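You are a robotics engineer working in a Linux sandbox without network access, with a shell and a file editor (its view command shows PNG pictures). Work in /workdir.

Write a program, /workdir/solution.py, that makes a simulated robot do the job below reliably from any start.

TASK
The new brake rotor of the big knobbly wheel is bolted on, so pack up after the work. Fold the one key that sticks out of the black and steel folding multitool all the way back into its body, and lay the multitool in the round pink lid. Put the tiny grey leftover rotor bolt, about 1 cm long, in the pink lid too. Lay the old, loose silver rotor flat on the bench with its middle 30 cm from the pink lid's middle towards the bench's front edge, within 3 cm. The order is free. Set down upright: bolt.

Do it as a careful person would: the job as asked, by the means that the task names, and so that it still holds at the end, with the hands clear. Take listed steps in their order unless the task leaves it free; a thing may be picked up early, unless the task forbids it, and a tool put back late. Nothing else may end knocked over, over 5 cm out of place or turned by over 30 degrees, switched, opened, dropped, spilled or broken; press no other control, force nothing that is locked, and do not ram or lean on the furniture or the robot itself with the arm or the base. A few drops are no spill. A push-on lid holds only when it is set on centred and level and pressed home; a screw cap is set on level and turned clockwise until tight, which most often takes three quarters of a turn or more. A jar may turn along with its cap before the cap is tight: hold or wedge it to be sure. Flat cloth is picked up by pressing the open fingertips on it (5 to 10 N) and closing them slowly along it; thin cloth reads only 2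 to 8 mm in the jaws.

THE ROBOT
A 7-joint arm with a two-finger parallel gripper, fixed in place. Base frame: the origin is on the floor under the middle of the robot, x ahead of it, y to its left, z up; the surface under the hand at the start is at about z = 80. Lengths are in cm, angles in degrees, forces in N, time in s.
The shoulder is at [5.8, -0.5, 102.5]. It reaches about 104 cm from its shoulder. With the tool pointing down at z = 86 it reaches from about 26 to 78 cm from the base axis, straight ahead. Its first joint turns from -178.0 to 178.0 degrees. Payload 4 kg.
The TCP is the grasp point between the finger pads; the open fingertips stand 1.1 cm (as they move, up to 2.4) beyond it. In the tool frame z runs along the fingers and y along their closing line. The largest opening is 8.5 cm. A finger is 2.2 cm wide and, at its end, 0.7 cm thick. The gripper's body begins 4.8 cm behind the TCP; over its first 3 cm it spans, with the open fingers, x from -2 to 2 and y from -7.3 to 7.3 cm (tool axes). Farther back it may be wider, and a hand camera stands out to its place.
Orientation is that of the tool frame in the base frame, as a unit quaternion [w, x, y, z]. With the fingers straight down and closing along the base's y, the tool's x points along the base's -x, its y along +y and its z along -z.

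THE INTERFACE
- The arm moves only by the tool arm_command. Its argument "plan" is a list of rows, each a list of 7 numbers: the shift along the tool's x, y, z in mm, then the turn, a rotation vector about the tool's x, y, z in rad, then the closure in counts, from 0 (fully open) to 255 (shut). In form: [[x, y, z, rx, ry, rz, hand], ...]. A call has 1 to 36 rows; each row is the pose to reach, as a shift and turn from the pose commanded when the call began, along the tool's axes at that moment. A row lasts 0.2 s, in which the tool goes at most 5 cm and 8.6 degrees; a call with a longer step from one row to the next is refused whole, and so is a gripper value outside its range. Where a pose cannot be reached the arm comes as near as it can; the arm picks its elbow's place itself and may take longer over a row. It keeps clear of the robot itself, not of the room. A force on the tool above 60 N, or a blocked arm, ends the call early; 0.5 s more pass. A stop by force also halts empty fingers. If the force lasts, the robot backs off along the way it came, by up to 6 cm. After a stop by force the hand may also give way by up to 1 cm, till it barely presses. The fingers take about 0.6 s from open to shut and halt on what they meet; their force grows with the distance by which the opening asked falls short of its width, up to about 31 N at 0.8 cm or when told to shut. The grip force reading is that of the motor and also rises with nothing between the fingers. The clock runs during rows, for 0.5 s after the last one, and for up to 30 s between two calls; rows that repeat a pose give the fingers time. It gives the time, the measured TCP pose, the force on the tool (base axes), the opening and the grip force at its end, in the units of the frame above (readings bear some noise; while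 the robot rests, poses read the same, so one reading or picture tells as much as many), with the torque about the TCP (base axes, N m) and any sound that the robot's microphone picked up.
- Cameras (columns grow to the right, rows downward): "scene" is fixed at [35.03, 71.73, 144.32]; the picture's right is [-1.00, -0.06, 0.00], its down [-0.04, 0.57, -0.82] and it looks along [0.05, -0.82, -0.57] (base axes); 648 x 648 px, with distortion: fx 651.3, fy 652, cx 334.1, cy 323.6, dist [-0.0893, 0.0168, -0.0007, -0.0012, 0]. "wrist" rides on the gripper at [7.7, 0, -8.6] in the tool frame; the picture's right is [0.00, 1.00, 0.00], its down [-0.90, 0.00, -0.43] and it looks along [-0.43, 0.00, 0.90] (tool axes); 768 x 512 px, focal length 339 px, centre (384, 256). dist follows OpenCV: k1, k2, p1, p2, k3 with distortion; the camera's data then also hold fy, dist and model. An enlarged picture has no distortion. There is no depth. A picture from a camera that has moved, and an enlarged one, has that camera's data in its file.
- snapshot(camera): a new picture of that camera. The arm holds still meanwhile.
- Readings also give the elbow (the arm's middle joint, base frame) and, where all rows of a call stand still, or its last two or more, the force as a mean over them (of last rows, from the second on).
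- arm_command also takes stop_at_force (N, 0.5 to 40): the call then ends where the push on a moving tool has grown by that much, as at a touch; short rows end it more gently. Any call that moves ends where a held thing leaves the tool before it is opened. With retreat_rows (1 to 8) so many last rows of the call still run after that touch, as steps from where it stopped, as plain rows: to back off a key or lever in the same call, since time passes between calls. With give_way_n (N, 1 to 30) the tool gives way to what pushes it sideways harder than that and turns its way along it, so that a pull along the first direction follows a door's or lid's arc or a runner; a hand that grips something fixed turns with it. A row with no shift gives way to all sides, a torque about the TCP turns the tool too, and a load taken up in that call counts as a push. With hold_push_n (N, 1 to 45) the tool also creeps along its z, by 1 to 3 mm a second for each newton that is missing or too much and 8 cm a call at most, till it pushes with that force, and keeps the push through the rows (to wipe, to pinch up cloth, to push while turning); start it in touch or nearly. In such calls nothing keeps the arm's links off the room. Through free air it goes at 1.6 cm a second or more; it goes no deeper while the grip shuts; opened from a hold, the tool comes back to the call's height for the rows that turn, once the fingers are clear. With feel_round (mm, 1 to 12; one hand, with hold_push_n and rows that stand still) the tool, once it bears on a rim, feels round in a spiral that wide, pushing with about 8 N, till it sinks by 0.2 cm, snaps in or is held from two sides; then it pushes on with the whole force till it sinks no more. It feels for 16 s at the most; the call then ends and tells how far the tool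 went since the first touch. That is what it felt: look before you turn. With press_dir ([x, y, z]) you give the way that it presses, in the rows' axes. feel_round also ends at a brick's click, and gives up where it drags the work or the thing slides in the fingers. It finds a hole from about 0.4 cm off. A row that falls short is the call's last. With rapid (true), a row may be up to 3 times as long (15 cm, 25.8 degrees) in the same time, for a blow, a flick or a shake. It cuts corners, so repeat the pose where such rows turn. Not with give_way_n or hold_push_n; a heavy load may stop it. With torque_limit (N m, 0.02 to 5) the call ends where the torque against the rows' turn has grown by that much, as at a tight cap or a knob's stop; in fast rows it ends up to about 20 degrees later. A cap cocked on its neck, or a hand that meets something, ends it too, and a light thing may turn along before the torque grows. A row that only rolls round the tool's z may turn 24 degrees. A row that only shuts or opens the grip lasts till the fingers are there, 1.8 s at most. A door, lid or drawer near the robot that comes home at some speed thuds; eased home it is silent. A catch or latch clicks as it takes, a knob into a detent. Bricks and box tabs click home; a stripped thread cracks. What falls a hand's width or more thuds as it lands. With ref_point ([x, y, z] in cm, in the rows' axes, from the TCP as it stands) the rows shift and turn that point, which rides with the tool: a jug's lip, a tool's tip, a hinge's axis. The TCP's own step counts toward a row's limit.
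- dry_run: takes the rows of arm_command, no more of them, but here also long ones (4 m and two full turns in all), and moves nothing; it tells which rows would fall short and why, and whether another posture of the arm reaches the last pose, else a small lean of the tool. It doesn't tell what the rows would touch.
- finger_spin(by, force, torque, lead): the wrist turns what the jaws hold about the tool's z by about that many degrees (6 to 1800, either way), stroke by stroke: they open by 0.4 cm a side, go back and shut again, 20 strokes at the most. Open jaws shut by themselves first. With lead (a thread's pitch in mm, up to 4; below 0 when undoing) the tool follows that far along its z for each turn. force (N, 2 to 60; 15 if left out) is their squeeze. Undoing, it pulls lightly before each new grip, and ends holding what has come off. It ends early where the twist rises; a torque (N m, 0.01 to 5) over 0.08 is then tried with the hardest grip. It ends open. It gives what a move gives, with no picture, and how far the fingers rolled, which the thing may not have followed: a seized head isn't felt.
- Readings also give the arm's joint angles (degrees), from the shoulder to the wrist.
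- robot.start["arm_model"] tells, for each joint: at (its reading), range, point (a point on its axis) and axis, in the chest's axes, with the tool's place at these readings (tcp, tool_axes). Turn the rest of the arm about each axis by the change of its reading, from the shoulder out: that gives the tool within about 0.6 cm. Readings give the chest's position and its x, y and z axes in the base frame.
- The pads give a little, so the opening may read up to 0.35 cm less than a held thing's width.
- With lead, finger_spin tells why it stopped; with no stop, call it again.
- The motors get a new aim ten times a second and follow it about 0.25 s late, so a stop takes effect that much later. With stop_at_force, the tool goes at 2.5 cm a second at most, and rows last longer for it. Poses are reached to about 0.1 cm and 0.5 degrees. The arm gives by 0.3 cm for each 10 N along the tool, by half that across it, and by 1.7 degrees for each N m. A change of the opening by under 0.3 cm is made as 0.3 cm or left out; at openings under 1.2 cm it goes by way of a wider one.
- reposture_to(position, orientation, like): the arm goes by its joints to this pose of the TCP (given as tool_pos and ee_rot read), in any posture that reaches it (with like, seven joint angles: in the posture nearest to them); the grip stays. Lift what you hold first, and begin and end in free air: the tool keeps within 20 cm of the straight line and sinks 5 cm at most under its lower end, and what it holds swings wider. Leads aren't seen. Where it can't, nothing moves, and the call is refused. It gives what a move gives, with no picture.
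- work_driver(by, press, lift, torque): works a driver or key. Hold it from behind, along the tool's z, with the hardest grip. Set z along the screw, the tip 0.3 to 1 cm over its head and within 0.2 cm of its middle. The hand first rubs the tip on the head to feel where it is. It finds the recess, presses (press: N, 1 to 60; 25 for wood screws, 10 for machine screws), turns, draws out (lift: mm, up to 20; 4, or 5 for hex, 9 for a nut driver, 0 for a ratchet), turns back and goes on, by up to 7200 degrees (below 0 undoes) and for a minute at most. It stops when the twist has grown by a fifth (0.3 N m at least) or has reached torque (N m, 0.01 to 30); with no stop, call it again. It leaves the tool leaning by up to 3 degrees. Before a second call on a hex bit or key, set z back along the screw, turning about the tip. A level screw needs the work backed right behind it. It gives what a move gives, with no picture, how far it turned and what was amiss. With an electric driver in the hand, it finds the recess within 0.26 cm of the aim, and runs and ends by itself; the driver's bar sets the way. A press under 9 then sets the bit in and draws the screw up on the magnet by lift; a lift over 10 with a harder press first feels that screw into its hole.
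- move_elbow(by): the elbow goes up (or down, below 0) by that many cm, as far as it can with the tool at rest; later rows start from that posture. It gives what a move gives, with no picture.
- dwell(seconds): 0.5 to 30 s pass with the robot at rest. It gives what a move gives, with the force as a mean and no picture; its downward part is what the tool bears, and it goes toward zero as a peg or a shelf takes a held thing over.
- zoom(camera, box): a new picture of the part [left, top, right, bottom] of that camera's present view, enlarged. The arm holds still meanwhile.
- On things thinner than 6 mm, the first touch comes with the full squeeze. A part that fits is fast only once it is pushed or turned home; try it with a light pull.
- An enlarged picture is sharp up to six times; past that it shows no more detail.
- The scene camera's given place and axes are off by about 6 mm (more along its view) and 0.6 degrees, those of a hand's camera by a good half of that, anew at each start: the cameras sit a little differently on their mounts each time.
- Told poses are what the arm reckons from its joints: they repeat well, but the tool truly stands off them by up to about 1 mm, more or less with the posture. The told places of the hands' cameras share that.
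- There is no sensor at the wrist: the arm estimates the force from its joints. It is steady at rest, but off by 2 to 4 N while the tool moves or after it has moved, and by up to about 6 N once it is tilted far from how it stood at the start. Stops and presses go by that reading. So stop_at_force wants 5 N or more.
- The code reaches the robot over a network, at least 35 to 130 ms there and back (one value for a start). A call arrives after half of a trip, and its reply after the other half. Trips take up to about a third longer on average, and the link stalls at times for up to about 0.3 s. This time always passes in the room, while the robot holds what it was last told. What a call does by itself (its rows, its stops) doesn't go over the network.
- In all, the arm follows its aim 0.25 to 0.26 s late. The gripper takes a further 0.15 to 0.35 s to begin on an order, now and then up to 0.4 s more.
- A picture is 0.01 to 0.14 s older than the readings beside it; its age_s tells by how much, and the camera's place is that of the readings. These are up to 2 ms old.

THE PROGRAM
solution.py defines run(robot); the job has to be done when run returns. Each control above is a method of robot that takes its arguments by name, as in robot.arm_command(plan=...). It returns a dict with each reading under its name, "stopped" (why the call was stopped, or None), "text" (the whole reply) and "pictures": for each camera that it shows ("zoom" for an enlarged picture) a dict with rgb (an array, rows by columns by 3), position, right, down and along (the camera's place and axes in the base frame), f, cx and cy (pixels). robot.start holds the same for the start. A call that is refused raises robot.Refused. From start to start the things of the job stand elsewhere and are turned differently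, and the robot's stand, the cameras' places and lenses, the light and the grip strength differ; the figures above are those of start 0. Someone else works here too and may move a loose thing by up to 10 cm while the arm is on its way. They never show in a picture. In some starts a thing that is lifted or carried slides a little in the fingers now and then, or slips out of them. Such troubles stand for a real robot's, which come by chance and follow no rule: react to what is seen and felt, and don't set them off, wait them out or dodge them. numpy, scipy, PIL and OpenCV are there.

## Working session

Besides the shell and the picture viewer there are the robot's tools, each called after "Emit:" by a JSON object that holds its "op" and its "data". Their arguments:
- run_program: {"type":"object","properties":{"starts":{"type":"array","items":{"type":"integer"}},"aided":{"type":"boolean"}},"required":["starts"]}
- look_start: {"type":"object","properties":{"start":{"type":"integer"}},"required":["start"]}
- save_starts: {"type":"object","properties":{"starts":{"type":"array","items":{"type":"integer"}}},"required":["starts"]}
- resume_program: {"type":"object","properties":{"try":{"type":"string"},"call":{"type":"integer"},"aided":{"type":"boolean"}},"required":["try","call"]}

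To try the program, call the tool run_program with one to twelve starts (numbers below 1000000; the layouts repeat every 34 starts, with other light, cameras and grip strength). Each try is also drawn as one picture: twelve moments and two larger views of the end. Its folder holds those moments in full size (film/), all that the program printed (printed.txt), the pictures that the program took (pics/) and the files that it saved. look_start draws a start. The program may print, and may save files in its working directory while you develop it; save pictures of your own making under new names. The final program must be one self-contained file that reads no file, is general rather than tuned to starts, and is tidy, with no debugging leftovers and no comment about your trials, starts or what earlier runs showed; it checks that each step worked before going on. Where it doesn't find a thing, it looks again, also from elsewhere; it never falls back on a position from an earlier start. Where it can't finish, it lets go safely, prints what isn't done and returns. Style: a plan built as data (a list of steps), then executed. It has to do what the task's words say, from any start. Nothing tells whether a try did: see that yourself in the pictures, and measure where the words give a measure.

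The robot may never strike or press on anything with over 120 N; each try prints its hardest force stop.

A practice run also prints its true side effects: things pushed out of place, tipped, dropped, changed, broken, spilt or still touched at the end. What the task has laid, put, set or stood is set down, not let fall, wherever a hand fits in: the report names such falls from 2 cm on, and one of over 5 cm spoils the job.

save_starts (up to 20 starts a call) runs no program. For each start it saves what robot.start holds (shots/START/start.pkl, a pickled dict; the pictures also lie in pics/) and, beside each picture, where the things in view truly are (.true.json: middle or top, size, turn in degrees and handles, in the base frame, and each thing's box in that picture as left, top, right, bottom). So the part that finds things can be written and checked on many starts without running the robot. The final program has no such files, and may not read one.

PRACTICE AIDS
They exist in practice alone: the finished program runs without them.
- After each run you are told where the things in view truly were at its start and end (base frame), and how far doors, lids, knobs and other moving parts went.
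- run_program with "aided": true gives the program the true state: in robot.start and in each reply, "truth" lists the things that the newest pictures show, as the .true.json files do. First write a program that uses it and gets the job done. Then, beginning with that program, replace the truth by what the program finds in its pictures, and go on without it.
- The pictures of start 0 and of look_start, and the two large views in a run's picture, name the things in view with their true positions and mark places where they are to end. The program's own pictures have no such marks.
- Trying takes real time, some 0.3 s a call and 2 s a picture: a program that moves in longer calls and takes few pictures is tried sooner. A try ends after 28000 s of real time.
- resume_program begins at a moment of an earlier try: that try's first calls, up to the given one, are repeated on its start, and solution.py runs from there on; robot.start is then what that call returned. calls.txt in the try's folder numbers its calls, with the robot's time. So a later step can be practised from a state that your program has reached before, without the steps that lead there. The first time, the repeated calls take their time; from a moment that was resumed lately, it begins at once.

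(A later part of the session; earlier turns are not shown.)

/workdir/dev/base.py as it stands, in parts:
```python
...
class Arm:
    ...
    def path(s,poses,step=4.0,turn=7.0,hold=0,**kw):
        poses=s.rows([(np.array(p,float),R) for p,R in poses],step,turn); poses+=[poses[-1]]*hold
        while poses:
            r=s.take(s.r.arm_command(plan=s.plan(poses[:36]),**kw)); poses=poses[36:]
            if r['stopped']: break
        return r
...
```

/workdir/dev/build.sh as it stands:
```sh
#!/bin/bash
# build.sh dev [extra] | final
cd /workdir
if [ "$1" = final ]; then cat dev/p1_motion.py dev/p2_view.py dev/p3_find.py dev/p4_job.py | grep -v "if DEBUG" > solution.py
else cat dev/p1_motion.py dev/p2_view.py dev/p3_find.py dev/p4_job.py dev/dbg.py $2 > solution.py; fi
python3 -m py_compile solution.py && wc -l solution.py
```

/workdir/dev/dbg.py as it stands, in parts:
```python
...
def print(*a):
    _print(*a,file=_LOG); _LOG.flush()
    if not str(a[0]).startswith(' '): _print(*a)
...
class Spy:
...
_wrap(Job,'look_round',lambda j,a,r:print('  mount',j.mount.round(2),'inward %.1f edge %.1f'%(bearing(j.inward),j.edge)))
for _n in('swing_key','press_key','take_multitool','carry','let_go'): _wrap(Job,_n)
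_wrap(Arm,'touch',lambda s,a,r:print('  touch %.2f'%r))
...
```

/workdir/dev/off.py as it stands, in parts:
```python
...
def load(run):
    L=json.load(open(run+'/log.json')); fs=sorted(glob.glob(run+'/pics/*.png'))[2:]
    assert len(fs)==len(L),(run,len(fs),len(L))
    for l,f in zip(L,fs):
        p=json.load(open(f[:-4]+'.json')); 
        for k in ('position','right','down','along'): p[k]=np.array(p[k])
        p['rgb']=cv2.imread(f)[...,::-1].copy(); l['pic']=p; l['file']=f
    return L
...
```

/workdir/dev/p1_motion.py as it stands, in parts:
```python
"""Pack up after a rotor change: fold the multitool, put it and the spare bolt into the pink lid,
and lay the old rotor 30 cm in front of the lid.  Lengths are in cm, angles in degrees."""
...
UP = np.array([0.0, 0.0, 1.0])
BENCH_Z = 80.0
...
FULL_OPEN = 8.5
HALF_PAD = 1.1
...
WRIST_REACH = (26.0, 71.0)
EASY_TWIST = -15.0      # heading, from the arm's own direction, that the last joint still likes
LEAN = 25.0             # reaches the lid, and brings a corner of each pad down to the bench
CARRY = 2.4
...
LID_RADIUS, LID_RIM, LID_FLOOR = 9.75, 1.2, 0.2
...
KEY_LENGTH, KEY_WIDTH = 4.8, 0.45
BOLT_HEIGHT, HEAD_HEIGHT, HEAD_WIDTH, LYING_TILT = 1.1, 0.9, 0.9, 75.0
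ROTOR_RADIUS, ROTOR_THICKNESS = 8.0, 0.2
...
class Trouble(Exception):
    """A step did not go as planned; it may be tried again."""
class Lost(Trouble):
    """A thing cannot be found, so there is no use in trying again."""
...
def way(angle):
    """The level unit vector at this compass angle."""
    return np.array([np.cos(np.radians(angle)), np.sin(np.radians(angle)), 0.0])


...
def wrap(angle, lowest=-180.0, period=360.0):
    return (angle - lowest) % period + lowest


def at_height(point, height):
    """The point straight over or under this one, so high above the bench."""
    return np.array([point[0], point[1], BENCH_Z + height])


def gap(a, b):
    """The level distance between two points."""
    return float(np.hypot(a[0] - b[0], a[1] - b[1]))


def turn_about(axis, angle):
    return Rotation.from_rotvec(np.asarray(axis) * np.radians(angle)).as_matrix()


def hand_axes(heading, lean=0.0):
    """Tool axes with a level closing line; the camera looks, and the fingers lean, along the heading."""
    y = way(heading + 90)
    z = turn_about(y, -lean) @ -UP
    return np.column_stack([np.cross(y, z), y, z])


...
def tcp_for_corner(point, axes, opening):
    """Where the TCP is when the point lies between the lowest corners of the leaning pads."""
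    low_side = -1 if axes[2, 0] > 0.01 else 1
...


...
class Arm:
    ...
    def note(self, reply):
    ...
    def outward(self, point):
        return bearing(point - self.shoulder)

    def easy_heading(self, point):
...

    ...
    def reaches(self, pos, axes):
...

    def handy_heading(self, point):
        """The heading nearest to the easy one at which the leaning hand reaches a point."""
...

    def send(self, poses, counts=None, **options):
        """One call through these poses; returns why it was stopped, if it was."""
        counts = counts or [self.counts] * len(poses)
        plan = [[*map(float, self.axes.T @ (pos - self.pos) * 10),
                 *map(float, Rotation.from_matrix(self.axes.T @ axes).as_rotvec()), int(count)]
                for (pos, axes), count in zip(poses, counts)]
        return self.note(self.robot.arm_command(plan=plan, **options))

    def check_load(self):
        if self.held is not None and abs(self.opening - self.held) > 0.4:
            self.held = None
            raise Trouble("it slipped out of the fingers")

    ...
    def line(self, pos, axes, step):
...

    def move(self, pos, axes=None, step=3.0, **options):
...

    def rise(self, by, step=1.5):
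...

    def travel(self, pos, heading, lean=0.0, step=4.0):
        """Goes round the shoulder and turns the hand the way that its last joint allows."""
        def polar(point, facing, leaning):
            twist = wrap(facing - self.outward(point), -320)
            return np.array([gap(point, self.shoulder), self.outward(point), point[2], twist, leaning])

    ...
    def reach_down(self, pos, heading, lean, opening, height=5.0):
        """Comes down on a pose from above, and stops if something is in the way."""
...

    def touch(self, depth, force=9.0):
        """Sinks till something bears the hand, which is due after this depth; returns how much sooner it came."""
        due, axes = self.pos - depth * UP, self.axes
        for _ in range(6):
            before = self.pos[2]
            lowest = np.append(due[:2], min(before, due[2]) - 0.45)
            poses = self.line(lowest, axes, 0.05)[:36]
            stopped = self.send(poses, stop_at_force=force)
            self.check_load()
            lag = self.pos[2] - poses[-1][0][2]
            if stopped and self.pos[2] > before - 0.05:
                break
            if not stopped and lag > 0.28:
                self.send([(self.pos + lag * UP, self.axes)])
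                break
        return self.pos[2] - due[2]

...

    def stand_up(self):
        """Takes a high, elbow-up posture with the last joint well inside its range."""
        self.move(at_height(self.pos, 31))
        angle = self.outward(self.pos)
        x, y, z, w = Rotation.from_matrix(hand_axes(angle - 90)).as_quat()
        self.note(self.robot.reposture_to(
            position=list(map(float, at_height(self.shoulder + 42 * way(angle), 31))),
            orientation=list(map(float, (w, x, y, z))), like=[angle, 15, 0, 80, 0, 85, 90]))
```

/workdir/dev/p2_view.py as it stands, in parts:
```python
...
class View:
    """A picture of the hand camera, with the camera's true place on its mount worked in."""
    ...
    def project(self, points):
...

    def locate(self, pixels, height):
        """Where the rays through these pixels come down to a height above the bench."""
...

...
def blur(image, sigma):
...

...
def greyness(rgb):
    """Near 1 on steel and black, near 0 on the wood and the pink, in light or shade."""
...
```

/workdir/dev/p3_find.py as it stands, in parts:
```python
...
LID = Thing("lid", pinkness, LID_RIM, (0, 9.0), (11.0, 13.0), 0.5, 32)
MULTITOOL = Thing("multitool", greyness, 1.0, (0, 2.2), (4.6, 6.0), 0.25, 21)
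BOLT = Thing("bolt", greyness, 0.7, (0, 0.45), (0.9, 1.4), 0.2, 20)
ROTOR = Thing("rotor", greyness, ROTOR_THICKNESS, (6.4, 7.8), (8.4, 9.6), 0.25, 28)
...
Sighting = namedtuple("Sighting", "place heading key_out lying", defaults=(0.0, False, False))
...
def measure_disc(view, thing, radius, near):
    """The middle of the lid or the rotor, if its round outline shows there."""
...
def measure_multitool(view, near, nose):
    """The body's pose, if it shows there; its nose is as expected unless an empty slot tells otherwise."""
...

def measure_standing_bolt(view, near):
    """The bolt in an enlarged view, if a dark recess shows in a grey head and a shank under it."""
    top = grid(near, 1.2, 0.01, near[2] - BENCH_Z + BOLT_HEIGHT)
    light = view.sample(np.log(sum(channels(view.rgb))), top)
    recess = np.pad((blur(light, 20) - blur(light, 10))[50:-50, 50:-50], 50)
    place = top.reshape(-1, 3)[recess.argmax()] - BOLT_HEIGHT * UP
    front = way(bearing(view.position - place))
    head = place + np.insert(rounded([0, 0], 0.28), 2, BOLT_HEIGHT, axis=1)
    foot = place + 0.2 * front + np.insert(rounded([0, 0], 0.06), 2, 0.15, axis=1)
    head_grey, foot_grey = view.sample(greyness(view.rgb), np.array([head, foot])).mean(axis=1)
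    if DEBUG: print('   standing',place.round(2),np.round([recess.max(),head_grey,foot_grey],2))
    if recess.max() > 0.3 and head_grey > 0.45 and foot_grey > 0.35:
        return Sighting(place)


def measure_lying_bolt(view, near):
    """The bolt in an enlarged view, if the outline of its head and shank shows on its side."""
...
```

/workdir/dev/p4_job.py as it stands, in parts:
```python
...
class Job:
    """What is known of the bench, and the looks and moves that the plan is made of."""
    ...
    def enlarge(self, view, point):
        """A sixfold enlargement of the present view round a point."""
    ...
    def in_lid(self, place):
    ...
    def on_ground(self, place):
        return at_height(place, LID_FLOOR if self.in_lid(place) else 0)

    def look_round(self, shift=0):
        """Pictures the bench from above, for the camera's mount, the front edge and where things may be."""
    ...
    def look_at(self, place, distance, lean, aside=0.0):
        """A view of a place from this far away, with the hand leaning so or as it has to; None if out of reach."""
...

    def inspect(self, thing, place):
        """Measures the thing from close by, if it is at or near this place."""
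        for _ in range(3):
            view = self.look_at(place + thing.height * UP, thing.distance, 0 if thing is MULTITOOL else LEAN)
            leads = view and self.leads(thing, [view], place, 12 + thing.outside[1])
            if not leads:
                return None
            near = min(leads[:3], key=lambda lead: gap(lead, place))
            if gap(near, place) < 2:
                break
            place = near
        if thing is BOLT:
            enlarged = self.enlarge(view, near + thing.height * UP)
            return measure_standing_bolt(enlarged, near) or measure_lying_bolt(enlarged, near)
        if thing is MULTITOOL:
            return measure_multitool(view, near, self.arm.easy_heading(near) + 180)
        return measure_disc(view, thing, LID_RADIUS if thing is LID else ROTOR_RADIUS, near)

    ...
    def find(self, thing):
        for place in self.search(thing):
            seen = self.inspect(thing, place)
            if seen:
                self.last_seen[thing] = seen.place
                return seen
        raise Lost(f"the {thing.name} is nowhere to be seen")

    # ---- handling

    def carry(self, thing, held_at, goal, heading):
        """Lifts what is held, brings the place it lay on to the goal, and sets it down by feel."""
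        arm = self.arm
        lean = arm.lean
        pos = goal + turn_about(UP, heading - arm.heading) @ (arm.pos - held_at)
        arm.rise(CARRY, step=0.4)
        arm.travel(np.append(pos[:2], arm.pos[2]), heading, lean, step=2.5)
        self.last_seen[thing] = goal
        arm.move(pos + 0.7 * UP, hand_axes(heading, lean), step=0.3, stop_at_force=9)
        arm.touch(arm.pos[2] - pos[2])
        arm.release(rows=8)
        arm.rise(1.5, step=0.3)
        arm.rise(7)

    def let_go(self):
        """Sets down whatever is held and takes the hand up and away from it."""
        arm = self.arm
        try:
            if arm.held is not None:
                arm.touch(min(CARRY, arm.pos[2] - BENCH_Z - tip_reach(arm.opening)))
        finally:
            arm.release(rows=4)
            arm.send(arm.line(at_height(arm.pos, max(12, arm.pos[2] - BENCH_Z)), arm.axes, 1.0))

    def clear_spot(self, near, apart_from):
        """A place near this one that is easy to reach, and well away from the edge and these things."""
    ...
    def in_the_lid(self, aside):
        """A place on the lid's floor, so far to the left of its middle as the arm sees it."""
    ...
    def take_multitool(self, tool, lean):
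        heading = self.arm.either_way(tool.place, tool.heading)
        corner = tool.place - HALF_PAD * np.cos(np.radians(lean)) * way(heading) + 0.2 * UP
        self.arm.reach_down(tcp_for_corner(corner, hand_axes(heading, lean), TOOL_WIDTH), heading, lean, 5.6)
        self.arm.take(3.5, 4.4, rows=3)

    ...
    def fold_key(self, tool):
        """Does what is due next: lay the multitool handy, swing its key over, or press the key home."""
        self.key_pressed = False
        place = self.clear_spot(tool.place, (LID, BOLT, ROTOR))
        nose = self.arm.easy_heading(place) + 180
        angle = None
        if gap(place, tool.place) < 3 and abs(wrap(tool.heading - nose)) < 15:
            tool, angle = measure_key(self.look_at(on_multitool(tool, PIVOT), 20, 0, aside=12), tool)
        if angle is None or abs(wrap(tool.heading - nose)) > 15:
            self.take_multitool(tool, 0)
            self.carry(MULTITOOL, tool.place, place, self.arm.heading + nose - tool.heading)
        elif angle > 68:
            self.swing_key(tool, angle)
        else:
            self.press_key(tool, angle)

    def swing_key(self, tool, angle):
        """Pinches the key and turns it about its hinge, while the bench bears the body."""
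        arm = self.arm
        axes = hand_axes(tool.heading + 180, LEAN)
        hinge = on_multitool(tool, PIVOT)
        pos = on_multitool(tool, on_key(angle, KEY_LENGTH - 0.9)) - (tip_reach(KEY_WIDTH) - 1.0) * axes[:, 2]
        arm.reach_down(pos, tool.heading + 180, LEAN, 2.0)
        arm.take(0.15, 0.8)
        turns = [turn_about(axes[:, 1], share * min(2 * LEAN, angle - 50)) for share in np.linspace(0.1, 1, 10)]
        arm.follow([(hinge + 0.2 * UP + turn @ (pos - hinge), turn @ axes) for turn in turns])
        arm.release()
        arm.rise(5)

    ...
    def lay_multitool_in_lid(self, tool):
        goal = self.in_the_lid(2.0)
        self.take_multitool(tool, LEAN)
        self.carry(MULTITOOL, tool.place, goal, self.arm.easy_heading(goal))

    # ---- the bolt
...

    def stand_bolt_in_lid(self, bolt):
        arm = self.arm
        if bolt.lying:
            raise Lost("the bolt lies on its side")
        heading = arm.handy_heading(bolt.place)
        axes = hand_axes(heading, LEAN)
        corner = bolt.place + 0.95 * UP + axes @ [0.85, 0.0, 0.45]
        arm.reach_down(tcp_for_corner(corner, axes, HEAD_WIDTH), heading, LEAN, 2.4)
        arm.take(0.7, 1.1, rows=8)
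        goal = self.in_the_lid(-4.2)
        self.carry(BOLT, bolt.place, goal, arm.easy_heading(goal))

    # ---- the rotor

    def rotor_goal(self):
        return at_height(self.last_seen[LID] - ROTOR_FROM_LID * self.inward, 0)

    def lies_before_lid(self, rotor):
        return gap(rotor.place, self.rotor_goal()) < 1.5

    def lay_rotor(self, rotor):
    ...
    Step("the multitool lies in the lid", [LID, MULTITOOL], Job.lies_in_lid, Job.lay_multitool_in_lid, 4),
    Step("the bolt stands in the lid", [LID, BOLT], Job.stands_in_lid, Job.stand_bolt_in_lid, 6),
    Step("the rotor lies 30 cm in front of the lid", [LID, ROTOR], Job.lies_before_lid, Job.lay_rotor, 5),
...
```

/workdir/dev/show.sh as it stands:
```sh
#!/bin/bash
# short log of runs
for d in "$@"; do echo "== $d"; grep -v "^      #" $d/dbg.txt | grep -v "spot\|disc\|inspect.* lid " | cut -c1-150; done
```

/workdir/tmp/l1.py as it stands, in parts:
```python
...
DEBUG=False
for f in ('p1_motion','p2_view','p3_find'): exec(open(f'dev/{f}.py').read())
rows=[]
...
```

View /workdir/tmp/m.png

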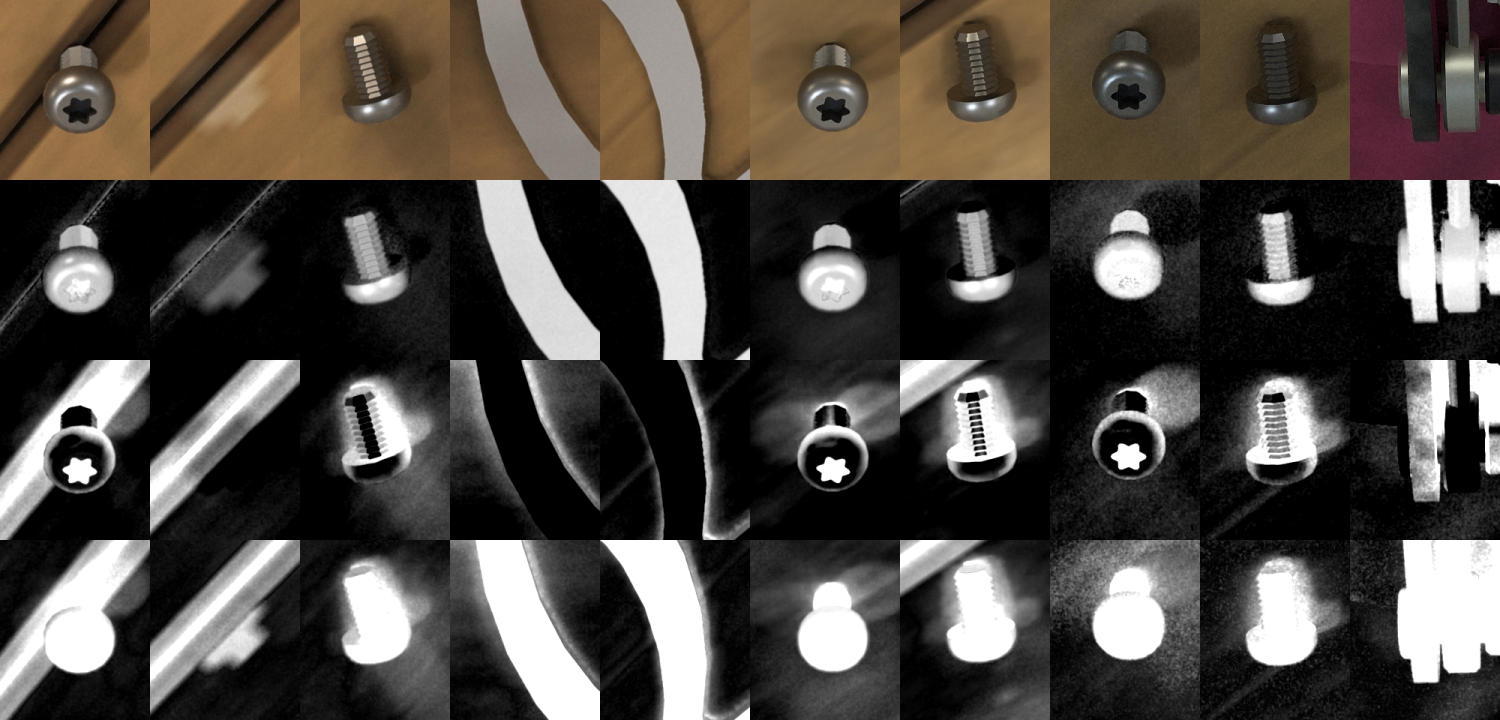

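```bash
cd /workdir; python3 - <<'E'
p=open('dev/p3_find.py').read()
a=p.index('def measure_standing_bolt')
open('tmp/old_bolt.py','w').write(p[a:])
p=p[:a]+'''def bolt_surface():
    """Points on the bolt, from the middle of its head, and the normals there."""
    sides = np.diff(BOLT_PROFILE, axis=0)
    points = BOLT_PROFILE[:-1] + np.linspace(0, 1, 50)[:, None, None] * sides - HEAD_HEIGHT * UP
    normals = np.broadcast_to(np.cross(way(90), sides) / np.linalg.norm(sides, axis=1, keepdims=True), points.shape)
    turns = [turn_about(UP, angle) for angle in range(0, 360, 2)]
    return [np.vstack([part.reshape(-1, 3) @ turn for turn in turns]) for part in (points, normals)]


def head_of(bolt):
    """The middle of the bolt's head."""
    return bolt.place + (HEAD_WIDTH / 2 if bolt.lying else HEAD_HEIGHT) * UP


def measure_bolt(view, near):
    """The bolt in an enlarged view, standing or lying; it looks grey wherever it doesn't mirror the ground."""
    grey = cv2.pyrDown(greyness(view.rgb).astype(np.float32))
    surface = bolt_surface()
    sight = (near - view.position) / np.linalg.norm(near - view.position)
    half = int(0.6 * view.f / np.linalg.norm(near - view.position))

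    def match(bolt):
        axes = turn_about(UP, bolt.heading) @ turn_about(way(90), LYING_TILT * bolt.lying)
        points, normals = (part @ axes.T for part in surface)
        mirrored = sight[2] - 2 * (normals @ sight) * normals[:, 2]
        middle = view.project(head_of(bolt))
        far_first = np.argsort(-points @ sight)
        column, row = np.round((view.project(head_of(bolt) + points[far_first]) - middle) / 2 + half).astype(int).T
        picture = np.zeros((2 * half + 1, 2 * half + 1))
        picture[row, column] = np.clip(0.6 + 2 * mirrored[far_first], 0, 1)
        _, likeness, _, corner = cv2.minMaxLoc(cv2.matchTemplate(grey, blur(picture, 1), cv2.TM_CCOEFF_NORMED))
        head = view.locate(2.0 * (np.array(corner) + half), head_of(bolt)[2] - BENCH_Z)
        return likeness, bolt._replace(place=np.append(head[:2], near[2]))

    def best(bolts):
        return max(map(match, bolts), key=lambda found: found[0])

    likeness, bolt = best([Sighting(near)] + [Sighting(near, angle, lying=True) for angle in range(0, 360, 15)])
    turns = np.arange(-10, 11, 2) if bolt.lying else [0]
    likeness, bolt = best([bolt._replace(heading=bolt.heading + turn) for turn in turns])
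    if DEBUG: print('   bolt',bolt.place.round(2),bolt.lying,bolt.heading,round(likeness,2))
    return bolt if likeness > 0.7 else None
'''
open('dev/p3_find.py','w').write(p)
p=open('dev/p1_motion.py').read()
p=p.replace("BOLT_HEIGHT, HEAD_HEIGHT, HEAD_WIDTH, LYING_TILT = 1.1, 0.9, 0.9, 75.0","""HEAD_HEIGHT, HEAD_WIDTH, LYING_TILT = 0.87, 0.9, 74.0
BOLT_PROFILE = np.array([(radius, 0.0, height) for radius, height in (
    (0, 0), (0.19, 0), (0.24, 0.06), (0.24, 0.8), (0.45, 0.8), (0.45, 0.92), (0.4, 1.03), (0.28, 1.1), (0, 1.1))])""")
open('dev/p1_motion.py','w').write(p)
p=open('dev/p4_job.py').read()
p=p.replace("""            enlarged = self.enlarge(view, near + thing.height * UP)
            return measure_standing_bolt(enlarged, near) or measure_lying_bolt(enlarged, near)""","""            return measure_bolt(self.enlarge(view, near + thing.height * UP), near)""")
open('dev/p4_job.py','w').write(p)
E
cat > tmp/l2.py <<'E'
import sys,time; sys.path.insert(0,'dev'); from off import *
DEBUG=True
for f in ('p1_motion','p2_view','p3_find'): exec(open(f'dev/{f}.py').read())
exec(open('tmp/old_bolt.py').read().replace('BOLT_HEIGHT','1.1'))
rows=[]
for run in sys.argv[1:]:
    for l in load('runs/'+run):
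        if l['kind']!='zoom': continue
        v=View(l['pic'],np.array(l['mount'])); T=l['truth'].get('spare bolt'); lid=l['truth']['pink lid']['top']
        near=v.locate(v.centre*0+v.size/2,0.7); near=at_height(near,0.2 if gap(near,lid)<9 else 0)
        print(run,l['n'],T and (T['centre'],T['tilt']),end=''); t=time.time(); b=measure_bolt(v,near)
        if b and not b.lying: DEBUG=False; o=measure_standing_bolt(v,near); DEBUG=True; print('      vs recess',(b.place-o.place).round(2) if o else None,round(time.time()-t,2))
        im=np.ascontiguousarray(l['pic']['rgb'][...,::-1])
        if b:
            h=head_of(b); ax=turn_about(UP,b.heading)@turn_about(way(90),LYING_TILT*b.lying)
            p=v.project(np.array([h,h-0.87*ax[:,2]])).astype(int); cv2.line(im,p[0],p[1],(0,255,0),1); cv2.circle(im,p[0],3,(0,0,255),-1)
            rows.append(im[146:366,274:494])
while len(rows)%7: rows.append(rows[0]*0)
cv2.imwrite('tmp/m.png',np.vstack([np.hstack(rows[i:i+7]) for i in range(0,len(rows),7)]))
E
python3 tmp/l2.py 018_start0 018_start22 018_start5 018_start8 014_start11
```

```text
018_start0 104 ([43.0, -32.2, 80.5], 0)   bolt [ 42.85 -32.21  80.  ] False 0.0 0.87
      vs recess [-0.04  0.04  0.  ] 0.42
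018_start0 118 ([49.4, -37.9, 80.3], 74)   bolt [ 42.69 -27.53  80.  ] False 0.0 0.71
      vs recess None 0.4
018_start0 135 ([49.4, -37.9, 80.3], 74)   bolt [62.2  10.82 80.  ] True 17 0.49
018_start0 138 ([49.4, -37.9, 80.3], 74)   bolt [ 49.52 -38.04  80.  ] True 323 0.91
018_start0 141 ([49.4, -37.9, 80.3], 74)   bolt [62.14 10.85 80.  ] True 15 0.5
018_start0 186 ([49.5, -40.6, 80.3], 74)   bolt [ 51.09 -32.36  80.  ] True 340 0.48
018_start22 109 ([40.4, 14.2, 80.5], 0)   bolt [40.52 14.25 80.  ] False 0.0 0.88
      vs recess [-0.04 -0.01  0.  ] 0.28
018_start22 123 ([45.7, 16.5, 80.3], 74)   bolt [42.82 17.75 80.  ] False 0.0 0.71
      vs recess None 0.26
018_start22 138 ([45.7, 16.5, 80.3], 74)   bolt [46.09 16.62 80.  ] True 15 0.91
018_start22 141 ([45.7, 16.5, 80.3], 74)   bolt [75.37 37.87 80.2 ] True 129 0.63
018_start22 172 ([45.3, 10.2, 80.3], 74)   bolt [75.38 37.83 80.2 ] True 128 0.62
018_start5 101 ([52.7, 12.7, 80.5], 0)   bolt [52.59 12.69 80.  ] False 0.0 0.86
      vs recess [-0.06  0.    0.  ] 0.27
018_start5 118 ([55.0, 16.5, 80.3], 74)   bolt [55.26 16.55 80.  ] True 9 0.93
018_start5 133 ([55.0, 16.5, 80.3], 74)   bolt [55.26 16.55 80.  ] True 9 0.93
018_start5 136 ([55.0, 16.5, 80.3], 74)   bolt [79.21 33.34 80.2 ] True 293 0.62
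018_start5 168 ([60.4, 10.7, 80.4], 74)   bolt [79.2  33.28 80.2 ] True 287 0.64
018_start8 153 ([33.6, -34.6, 80.5], 0)   bolt [ 33.58 -34.61  80.  ] False 0.0 0.85
      vs recess [-0.02  0.05  0.  ] 0.27
018_start8 171 ([69.1, -31.2, 80.7], 0)   bolt [ 69.03 -31.27  80.2 ] False 0.0 0.88
      vs recess [-0.06  0.04  0.  ] 0.27
018_start8 199 ([69.1, -31.2, 80.7], 0)   bolt [ 69.01 -31.23  80.2 ] False 0.0 0.89
      vs recess [-0.04  0.03  0.  ] 0.28
014_start11 200 ([53.0, 10.3, 80.5], 0)   bolt [52.79 10.16 80.  ] False 0.0 0.89
      vs recess [-0.05 -0.    0.  ] 0.29
014_start11 218 ([74.9, 30.4, 80.7], 0)   bolt [74.8  30.18 80.2 ] False 0.0 0.88
      vs recess [-0.05 -0.    0.  ] 0.34
014_start11 312 ([74.9, 30.4, 80.7], 0)   bolt [74.78 30.21 80.2 ] False 0.0 0.89
      vs recess [-0.06 -0.01  0.  ] 0.33
```

View /workdir/tmp/m.png

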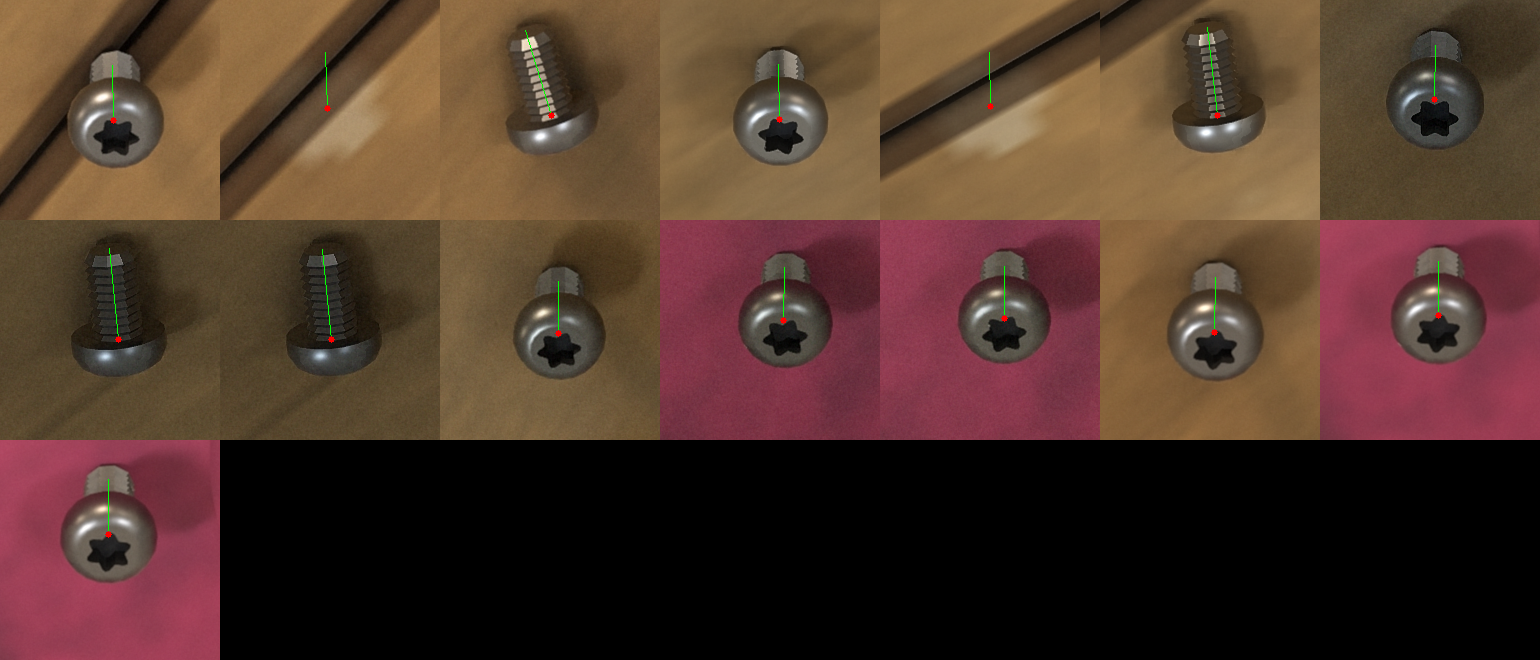

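```bash
cd /workdir; python3 - <<'E'
def sub(path,pairs):
    p=open(path).read()
    for a,b in pairs:
        if isinstance(a,tuple):
            i=p.index(a[0]); j=p.index(a[1],i); p=p[:i]+b+p[j:]
        else:
            assert p.count(a)==1,(a,p.count(a)); p=p.replace(a,b)
    open(path,'w').write(p)
open('dev/edit.py','w').write('''def sub(path,pairs):
    p=open(path).read()
    for a,b in pairs:
        if isinstance(a,tuple):
            i=p.index(a[0]); j=p.index(a[1],i) if a[1] else len(p); p=p[:i]+b+p[j:]
        else:
            assert p.count(a)==1,(a,p.count(a)); p=p.replace(a,b)
    open(path,'w').write(p)
''')
sub('dev/p3_find.py',[
("""        return likeness, bolt._replace(place=np.append(head[:2], near[2]))
""","""        contrast = likeness * grey[corner[1]:, corner[0]:][:len(picture), :len(picture)].std() / picture.std()
        return likeness * min(1, 2 * contrast), bolt._replace(place=np.append(head[:2], near[2]))
""")])
sub('dev/p1_motion.py',[
(("    def touch(self","    def stand_up"),'''    def touch(self, depth, drift=0.0):
        """Sinks till something bears the hand, which is due after this depth; returns how much sooner it came."""
        start, axes = self.pos, self.axes
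        for _ in range(6):
            sunk = start[2] - self.pos[2]
            poses = self.line(start + (max(sunk, depth) + 0.45) * (drift - UP), axes, 0.05)[:36]
            stopped = self.send(poses, stop_at_force=9)
            self.check_load()
            lag = self.pos - poses[-1][0]
            if stopped and start[2] - self.pos[2] < sunk + 0.05:
                break
            if not stopped and lag[2] > 0.28:
                self.send([(self.pos + lag, self.axes)])
                break
        return depth - (start[2] - self.pos[2])

    def grip(self, opening):
        counts = int(np.clip(round(255 * (1 - opening / FULL_OPEN)), 0, 255))
        if counts != self.counts:
            self.counts = counts
            self.send([(self.pos, self.axes)] * 2)

    def take(self, narrowest, widest):
        """Closes on a thing and checks that it has a width between these two."""
        self.grip(narrowest - 1.0)
        if not narrowest < self.opening < widest or self.squeeze < 5:
            raise Trouble(f"the fingers missed it and read {self.opening:.1f} cm")
        self.held = self.opening

    def release(self):
        self.held = None
        self.grip(self.opening + 1.3)

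'''),
(("    def send(self","    def check_load"),'''    def send(self, poses, **options):
        """One call through these poses; returns why it was stopped, if it was."""
        plan = [[*map(float, self.axes.T @ (pos - self.pos) * 10),
                 *map(float, Rotation.from_matrix(self.axes.T @ axes).as_rotvec()), self.counts]
                for pos, axes in poses]
        return self.note(self.robot.arm_command(plan=plan, **options))

'''),
])
sub('dev/p4_job.py',[
(("    def inspect(self","    # ---- handling"),'''    def close_view(self, thing, place):
        return self.look_at(place + thing.height * UP, thing.distance, 0 if thing is MULTITOOL else LEAN)

    def measure(self, thing, view, near):
        if thing is BOLT:
            return measure_bolt(self.enlarge(view, near + thing.height * UP), near)
        if thing is MULTITOOL:
            return measure_multitool(view, near, self.arm.easy_heading(near) + 180)
        return measure_disc(view, thing, LID_RADIUS if thing is LID else ROTOR_RADIUS, near)

    def inspect(self, thing, place):
        """Measures the thing from close by, if it is at or near this place."""
        view = self.close_view(thing, place)
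        leads = self.leads(thing, [view], place, 12 + thing.outside[1]) if view else []
        for lead in sorted(leads[:4], key=lambda lead: gap(lead, place) > 2):
            if gap(lead, place) > 2:
                view, place = self.close_view(thing, lead), lead
            seen = view and self.measure(thing, view, lead)
            if seen:
                return seen._replace(place=self.on_ground(seen.place))
        return None

    def search(self, thing):
        """The places to try, in turn: the last known one, then those that ever new looks round suggest."""
        yield from [self.last_seen[thing]] if thing in self.last_seen else self.likely.get(thing, [])[:2]
        for shift in (0, -10, 7):
            self.look_round(shift)
            yield from self.likely[thing][:5]

    def find(self, thing):
        for place in self.search(thing):
            seen = self.inspect(thing, place)
            if seen:
                self.last_seen[thing] = seen.place
                return seen
        raise Lost(f"the {thing.name} is nowhere to be seen")

'''),
("""        return at_height(place, LID_FLOOR if self.in_lid(place) else 0)""","""        return at_height(place, LID_FLOOR if self.in_lid(place) else 0)"""),
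(("    def carry(self","    def let_go"),'''    def carry(self, thing, point, goal, heading, lean, drift=0.0):
        """Lifts what is held, brings this point of it to the goal, and sets it down by feel."""
        arm = self.arm
        in_hand = arm.axes.T @ (point - arm.pos)
        axes = hand_axes(heading, lean)
        pos = goal - axes @ in_hand
        try:
            arm.rise(CARRY, step=0.4)
            arm.travel(np.append(pos[:2], arm.pos[2]), heading, arm.lean, step=1.2)
            arm.move(pos + CARRY * UP, axes)
            arm.move(pos + 0.7 * (UP - drift), axes, step=0.3, stop_at_force=9)
            arm.touch(arm.pos[2] - pos[2], drift)
        finally:
            self.last_seen[thing] = self.on_ground(arm.pos + arm.axes @ in_hand)
        arm.release()
        arm.rise(1.5, step=0.3)
        arm.rise(7)

'''),
("arm.release(rows=4)","arm.release()"),
("self.arm.take(3.5, 4.4, rows=3)","self.arm.take(3.5, 4.4)"),
("self.arm.heading + nose - tool.heading)","self.arm.heading + nose - tool.heading, 0)"),
("""        goal = self.in_the_lid(2.0)
        self.take_multitool(tool, LEAN)
        self.carry(MULTITOOL, tool.place, goal, self.arm.easy_heading(goal))
""","""        \"\"\"Comes down on a slant, so that the light lid is never nudged into the clutter behind it.\"\"\"
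        goal = self.in_the_lid(2.6)
        self.take_multitool(tool, LEAN)
        self.carry(MULTITOOL, tool.place, goal, self.arm.easy_heading(goal), LEAN, drift=-0.5 * self.inward)
"""),
(("    def stand_bolt_in_lid","    # ---- the rotor"),'''    def move_bolt(self, bolt):
        """Does what is due next: fetch a bolt that lies awkwardly, stand it up, or carry it into the lid."""
        arm = self.arm
        twist = wrap(bolt.heading + 180 - arm.outward(bolt.place), LEAST_TWIST)
        if not bolt.lying:
            self.stand_bolt_in_lid(bolt)
        elif twist < MOST_TWIST and arm.reaches(head_of(bolt) + 2 * UP, hand_axes(0)) and not self.in_lid(bolt.place):
            self.stand_bolt_up(bolt)
        else:
            self.fetch_bolt(bolt)

    def take_lying_bolt(self, corner, heading, lean):
        """Feels for the ground with the pads' lowest corners astride the bolt, and pinches it."""
        arm = self.arm
        arm.reach_down(tcp_for_corner(corner + 0.6 * UP, hand_axes(heading, lean), 2.2), heading, lean, 2.2)
        if arm.touch(0.6) > 0.35:
            raise Trouble("something is in the way of the fingers")
        arm.rise(0.08)
        arm.take(0.4, 1.3)

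    def fetch_bolt(self, bolt):
        """Takes the bolt across or by its ends, as the reach allows, and lays it handy with its head turned away."""
        arm = self.arm
        heading = wrap(bolt.heading, arm.outward(bolt.place) + 135, 90)
        to_middle = -0.3 * way(bolt.heading) @ way(heading + 90) * way(heading + 90)
        self.take_lying_bolt(bolt.place + to_middle + 0.07 * way(heading), heading, -35)
        place = self.clear_spot(bolt.place, (LID, MULTITOOL, ROTOR))
        self.carry(BOLT, bolt.place, place, arm.outward(place) - 135, -35)

    def stand_bolt_up(self, bolt):
        """Pinches the head in a corner of the pads, and lays the hand over till the bolt is upright."""
        self.take_lying_bolt(bolt.place + (2 * HALF_PAD - 0.5) * way(bolt.heading), bolt.heading + 180, 0)
        place = self.clear_spot(bolt.place, (LID, MULTITOOL, ROTOR))
        self.carry(BOLT, head_of(bolt), head_of(Sighting(place)), self.arm.outward(place) - 110, -LYING_TILT)

    def stand_bolt_in_lid(self, bolt):
        arm = self.arm
        heading = arm.handy_heading(bolt.place)
        axes = hand_axes(heading, LEAN)
        corner = head_of(bolt) + axes @ [0.8, 0.0, 0.4]
        arm.reach_down(tcp_for_corner(corner, axes, HEAD_WIDTH), heading, LEAN, 2.4)
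        arm.take(0.7, 1.1)
        goal = self.in_the_lid(-3.6)
        self.carry(BOLT, bolt.place, goal, arm.easy_heading(goal), LEAN)

'''),
("Job.stand_bolt_in_lid, 6)","Job.move_bolt, 14)"),
])
sub('dev/p1_motion.py',[
("EASY_TWIST = -15.0      # heading, from the arm's own direction, that the last joint still likes","LEAST_TWIST, EASY_TWIST, MOST_TWIST = -320.0, -15.0, 15.0       # headings, from the arm's own direction"),
("twist = wrap(facing - self.outward(point), -320)","twist = wrap(facing - self.outward(point), LEAST_TWIST)"),
])
sub('dev/p4_job.py',[("return seen._replace(place=self.on_ground(seen.place))","return seen")])
sub('dev/dbg.py',[("for _n in('swing_key',","for _n in('fetch_bolt','stand_bolt_up','stand_bolt_in_lid','lay_rotor','swing_key',")])
E
cat > dev/x5.py <<'E'

def knock(job,bolt,ang):
    arm=job.arm; h=arm.handy_heading(bolt.place); axes=hand_axes(h,LEAN)
    p=tcp_for_corner(bolt.place+0.55*UP-0.4*way(h),axes,0)
    arm.reach_down(p-2.2*way(ang),h,LEAN,0); arm.move(p+0.1*way(ang),axes,step=0.5); arm.rise(6)
def run(robot):
    robot=Spy(robot); job=Job(robot); arm=job.arm; job.look_round(); rng=np.random.default_rng(int(abs(arm.joints[0])*10))
    job.find(LID); knocks=0
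    for i in range(40):
        try:
            b=job.find(BOLT)
            if not b.lying:
                print(' X standing'); knocks+=1
                if knocks>10: break
                knock(job,b,rng.uniform(0,360))
            else:
                print(' X lying twist %.0f r %.0f'%(wrap(b.heading+180-arm.outward(b.place),-320),gap(b.place,arm.shoulder)))
                (job.fetch_bolt if i%5==3 else job.move_bolt)(b)
        except (Trouble,robot.Refused) as e:
            print(' X trouble',e); job.let_go()
            if isinstance(e,Lost): break
E
dev/build.sh dev dev/x5.py
```

```text
963 solution.py
```

Emit:
{"op": "run_program", "data": {"starts": [11], "aided": true}}

```text
start 11: the program ran to its end; ended at 973 s after 436 calls; force stops 0; side effects: none; picture: runs/023_start11/film.png
truly, at the start (base frame, cm): star key middle [39.5, 33.5, 81.4], turned to 152.0 degrees (shut 0.0, open 180.0); folding multitool middle [35.9, 30.9, 80.7], turned 25.0 degrees; pink lid top [73.8, 34.5, 80.2], turned -45.0 degrees; spare bolt middle [53.0, 10.3, 80.5], turned -71.0 degrees; slotted brake rotor middle [32.6, 59.2, 80.1], turned -39.0 degrees; front bench boards top [28.3, 35.4, 80.0], turned -45.0 degrees; three millimetre key middle [38.2, 30.5, 80.7], turned to -0.0 degrees (shut 0.0, open 180.0); four millimetre key middle [34.8, 29.5, 80.7], turned to -0.0 degrees (shut 0.0, open 180.0); cross-head key middle [37.6, 31.4, 80.7], turned to -0.0 degrees (shut 0.0, open 180.0); five millimetre key middle [34.6, 30.6, 80.7], turned to -0.0 degrees (shut 0.0, open 180.0)
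truly, at the end (base frame, cm): star key middle [39.5, 33.5, 81.4], turned to 152.0 degrees (shut 0.0, open 180.0); folding multitool middle [35.9, 30.9, 80.7], turned 25.0 degrees; pink lid top [73.8, 34.5, 80.2], turned -45.0 degrees; spare bolt middle [55.7, 22.4, 80.5], turned 26.0 degrees; slotted brake rotor middle [32.6, 59.2, 80.1], turned -39.0 degrees; front bench boards top [28.3, 35.4, 80.0], turned -45.0 degrees; three millimetre key middle [38.2, 30.5, 80.7], turned to -0.0 degrees (shut 0.0, open 180.0); cross-head key middle [37.6, 31.4, 80.7], turned to -0.0 degrees (shut 0.0, open 180.0); four millimetre key middle [34.8, 29.5, 80.7], turned to -0.0 degrees (shut 0.0, open 180.0); pink tub lid middle [73.8, 34.5, 80.6], turned -45.0 degrees; five millimetre key middle [34.6, 30.6, 80.7], turned to -0.0 degrees (shut 0.0, open 180.0); thinnest hex key middle [33.3, 31.2, 80.7], turned to -0.0 degrees (shut 0.0, open 180.0); combination pliers middle [86.1, 28.5, 80.5], turned -128.0 degrees; pliers handle middle [87.1, 27.1, 80.5], turned to 0.0 degrees (shut 0.0, open 32.0); cable adjuster middle [79.2, 43.8, 80.4], turned 177.0 degrees; pink rag middle [85.9, 5.4, 81.4], its own corners [[75.5, 16.2, 80.3], [91.5, -3.1, 80.3], [94.7, -6.0, 80.6], [89.3, 18.1, 80.5]], 38% lying open
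truly, parts that move: star key turns from 0 (shut) to 180 (open) degrees: 152 at the start, 152 to 152 on the way, 152 at the end; three millimetre key turns from 0 (shut) to 180 (open) degrees: -0 at the start, -0 to -0 on the way, -0 at the end; four millimetre key turns from 0 (shut) to 180 (open) degrees: -0 at the start, -0 to -0 on the way, -0 at the end; cross-head key turns from 0 (shut) to 180 (open) degrees: -0 at the start, -0 to -0 on the way, -0 at the end; five millimetre key turns from 0 (shut) to 180 (open) degrees: -0 at the start, -0 to -0 on the way, -0 at the end; thinnest hex key turns from 0 (shut) to 180 (open) degrees: -0 at the start, -0 to -0 on the way, -0 at the end; pliers handle turns from 0 (shut) to 32 (open) degrees: 0 at the start, 0 to 0 on the way, 0 at the end; inner race turns from 0 (shut) to 360 (open) degrees: 0 at the start, 0 to 0 on the way, 0 at the end
```

```bash
cd /workdir; dev/show.sh $(ls -d runs/*_start11 | tail -1) | grep -v "> carry" | cut -c1-120 | head -120
```

```text
== runs/023_start11
  > look_round #0
  mount [ 0.13  0.41  0.21 -0.17] inward 45.0 edge 28.5
   bolt [52.81 10.18 80.  ] False 0.0 0.89
  inspect #18 bolt ([52.81, 10.18, 80.0], 0, False, False) err [-0.19 -0.12] lat -0.12 tilt 0
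 X standing
   bolt [52.77  9.07 80.  ] True 266 0.93
  inspect #27 bolt ([52.77, 9.07, 80.0], 266, False, True) err [-0.13 -0.43] lat -0.44 tilt 74
 X lying twist -285 r 47
  > stand_bolt_up #27
  touch 0.08
  took 0.93 gf 28
  touch 0.64
   bolt [50.09 19.73 80.  ] False 0.0 0.89
  inspect #52 bolt ([50.09, 19.73, 80.0], 0, False, False) err [-0.11 -0.07] lat -0.05 tilt 0
 X standing
   bolt [49.73 18.55 80.  ] True 251 0.9
  inspect #65 bolt ([49.73, 18.55, 80.0], 251, False, True) err [-0.27 -0.45] lat -0.40 tilt 74
 X lying twist -312 r 47
  > fetch_bolt #65
  touch -0.05
  took 1.12 gf 29
  touch -0.05
   bolt [50.12 20.21 80.  ] True 334 0.92
  inspect #90 bolt ([50.12, 20.21, 80.0], 334, False, True) err [ 0.12 -0.29] lat -0.30 tilt 74
 X lying twist -230 r 48
  > stand_bolt_up #90
  touch 0.03
  took 0.93 gf 29
  touch 0.65
   bolt [50.4  20.81 80.  ] True 75 0.95
  inspect #113 bolt ([50.4, 20.81, 80.0], 75, False, True) err [-0.1   0.21] lat 0.22 tilt 74
 X lying twist -130 r 49
  > stand_bolt_up #113
  touch 0.06
  took 0.93 gf 29
  touch 0.76
   bolt [50.05 19.91 80.  ] False 0.0 0.9
  inspect #133 bolt ([50.05, 19.91, 80.0], 0, False, False) err [-0.25 -0.19] lat -0.15 tilt 0
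 X standing
   bolt [50.04 21.02 80.  ] True 88 0.96
  inspect #146 bolt ([50.04, 21.02, 80.0], 88, False, True) err [-0.26  0.12] lat 0.16 tilt 74
 X lying twist -117 r 48
  > stand_bolt_up #146
  touch -0.03
  took 0.93 gf 29
  touch 0.67
   bolt [50.11 19.79 80.  ] False 0.0 0.9
  inspect #170 bolt ([50.11, 19.79, 80.0], 0, False, False) err [-0.19 -0.11] lat -0.08 tilt 0
 X standing
   bolt [52.02 20.02 80.  ] True 9 0.92
  inspect #183 bolt ([52.02, 20.02, 80.0], 9, False, True) err [ 0.02 -0.08] lat -0.08 tilt 74
 X lying twist -194 r 50
  > stand_bolt_up #183
  touch 0.07
  took 0.90 gf 29
  touch 0.67
   bolt [52.78 21.03 80.  ] False 0.0 0.86
  inspect #203 bolt ([52.78, 21.03, 80.0], 0, False, False) err [-0.22 -0.17] lat -0.14 tilt 0
 X standing
   bolt [52.8  19.88 80.  ] True 268 0.94
  inspect #212 bolt ([52.8, 19.88, 80.0], 268, False, True) err [-0.2  -0.52] lat -0.48 tilt 74
 X lying twist -295 r 50
  > stand_bolt_up #212
 X trouble the hand fell short by 0.5 cm (out of reach)
  > let_go #213
   bolt [52.78 19.9  80.  ] True 268 0.94
  inspect #217 bolt ([52.78, 19.9, 80.0], 268, False, True) err [-0.22 -0.5 ] lat -0.47 tilt 74
 X lying twist -295 r 50
  > stand_bolt_up #217
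 X trouble the hand fell short by 0.5 cm (out of reach)
  > let_go #218
   bolt [52.76 19.88 80.  ] True 268 0.94
  inspect #222 bolt ([52.76, 19.88, 80.0], 268, False, True) err [-0.24 -0.52] lat -0.48 tilt 74
 X lying twist -295 r 50
  > fetch_bolt #222
  touch -0.03
 X trouble the fingers missed it and read 0.3 cm
  > let_go #234
   bolt [53.24 20.24 80.  ] True 263 0.93
  inspect #240 bolt ([53.24, 20.24, 80.0], 263, False, True) err [-0.26 -0.46] lat -0.42 tilt 74
 X lying twist -300 r 51
  > stand_bolt_up #240
 X trouble the hand fell short by 0.5 cm (out of reach)
  > let_go #241
   bolt [53.27 20.25 80.  ] True 261 0.93
  inspect #245 bolt ([53.27, 20.25, 80.0], 261, False, True) err [-0.23 -0.45] lat -0.42 tilt 74
 X lying twist -302 r 51
  > stand_bolt_up #245
 X trouble the hand fell short by 0.4 cm (out of reach)
  > let_go #246
   bolt [53.26 20.24 80.  ] True 261 0.93
  inspect #250 bolt ([53.26, 20.24, 80.0], 261, False, True) err [-0.24 -0.46] lat -0.42 tilt 74
 X lying twist -302 r 51
  > stand_bolt_up #250
 X trouble the hand fell short by 0.4 cm (out of reach)
  > let_go #251
   bolt [53.28 20.25 80.  ] True 264 0.93
  inspect #255 bolt ([53.28, 20.25, 80.0], 264, False, True) err [-0.22 -0.45] lat -0.41 tilt 74
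 X lying twist -299 r 51
  > stand_bolt_up #255
 X trouble the hand fell short by 0.6 cm (out of reach)
  > let_go #256
   bolt [53.25 20.26 80.  ] True 261 0.93
  inspect #260 bolt ([53.25, 20.26, 80.0], 261, False, True) err [-0.25 -0.44] lat -0.40 tilt 74
 X lying twist -302 r 51
  > fetch_bolt #260
  touch 0.03
 X trouble the fingers missed it and read 0.0 cm
  > let_go #267
   bolt [54.33 20.48 80.  ] True 257 0.92
  inspect #273 bolt ([54.33, 20.48, 80.0], 257, False, True) err [-0.37 -0.52] lat -0.46 tilt 74
 X lying twist -306 r 52
  > stand_bolt_up #273
 X trouble the hand fell short by 0.6 cm (out of reach)
  > let_go #274
   bolt [54.36 20.52 80.  ] True 257 0.92
  inspect #278 bolt ([54.36, 20.52, 80.0], 257, False, True) err [-0.34 -0.48] lat -0.43 tilt 74
 X lying twist -306 r 52
  > stand_bolt_up #278
```

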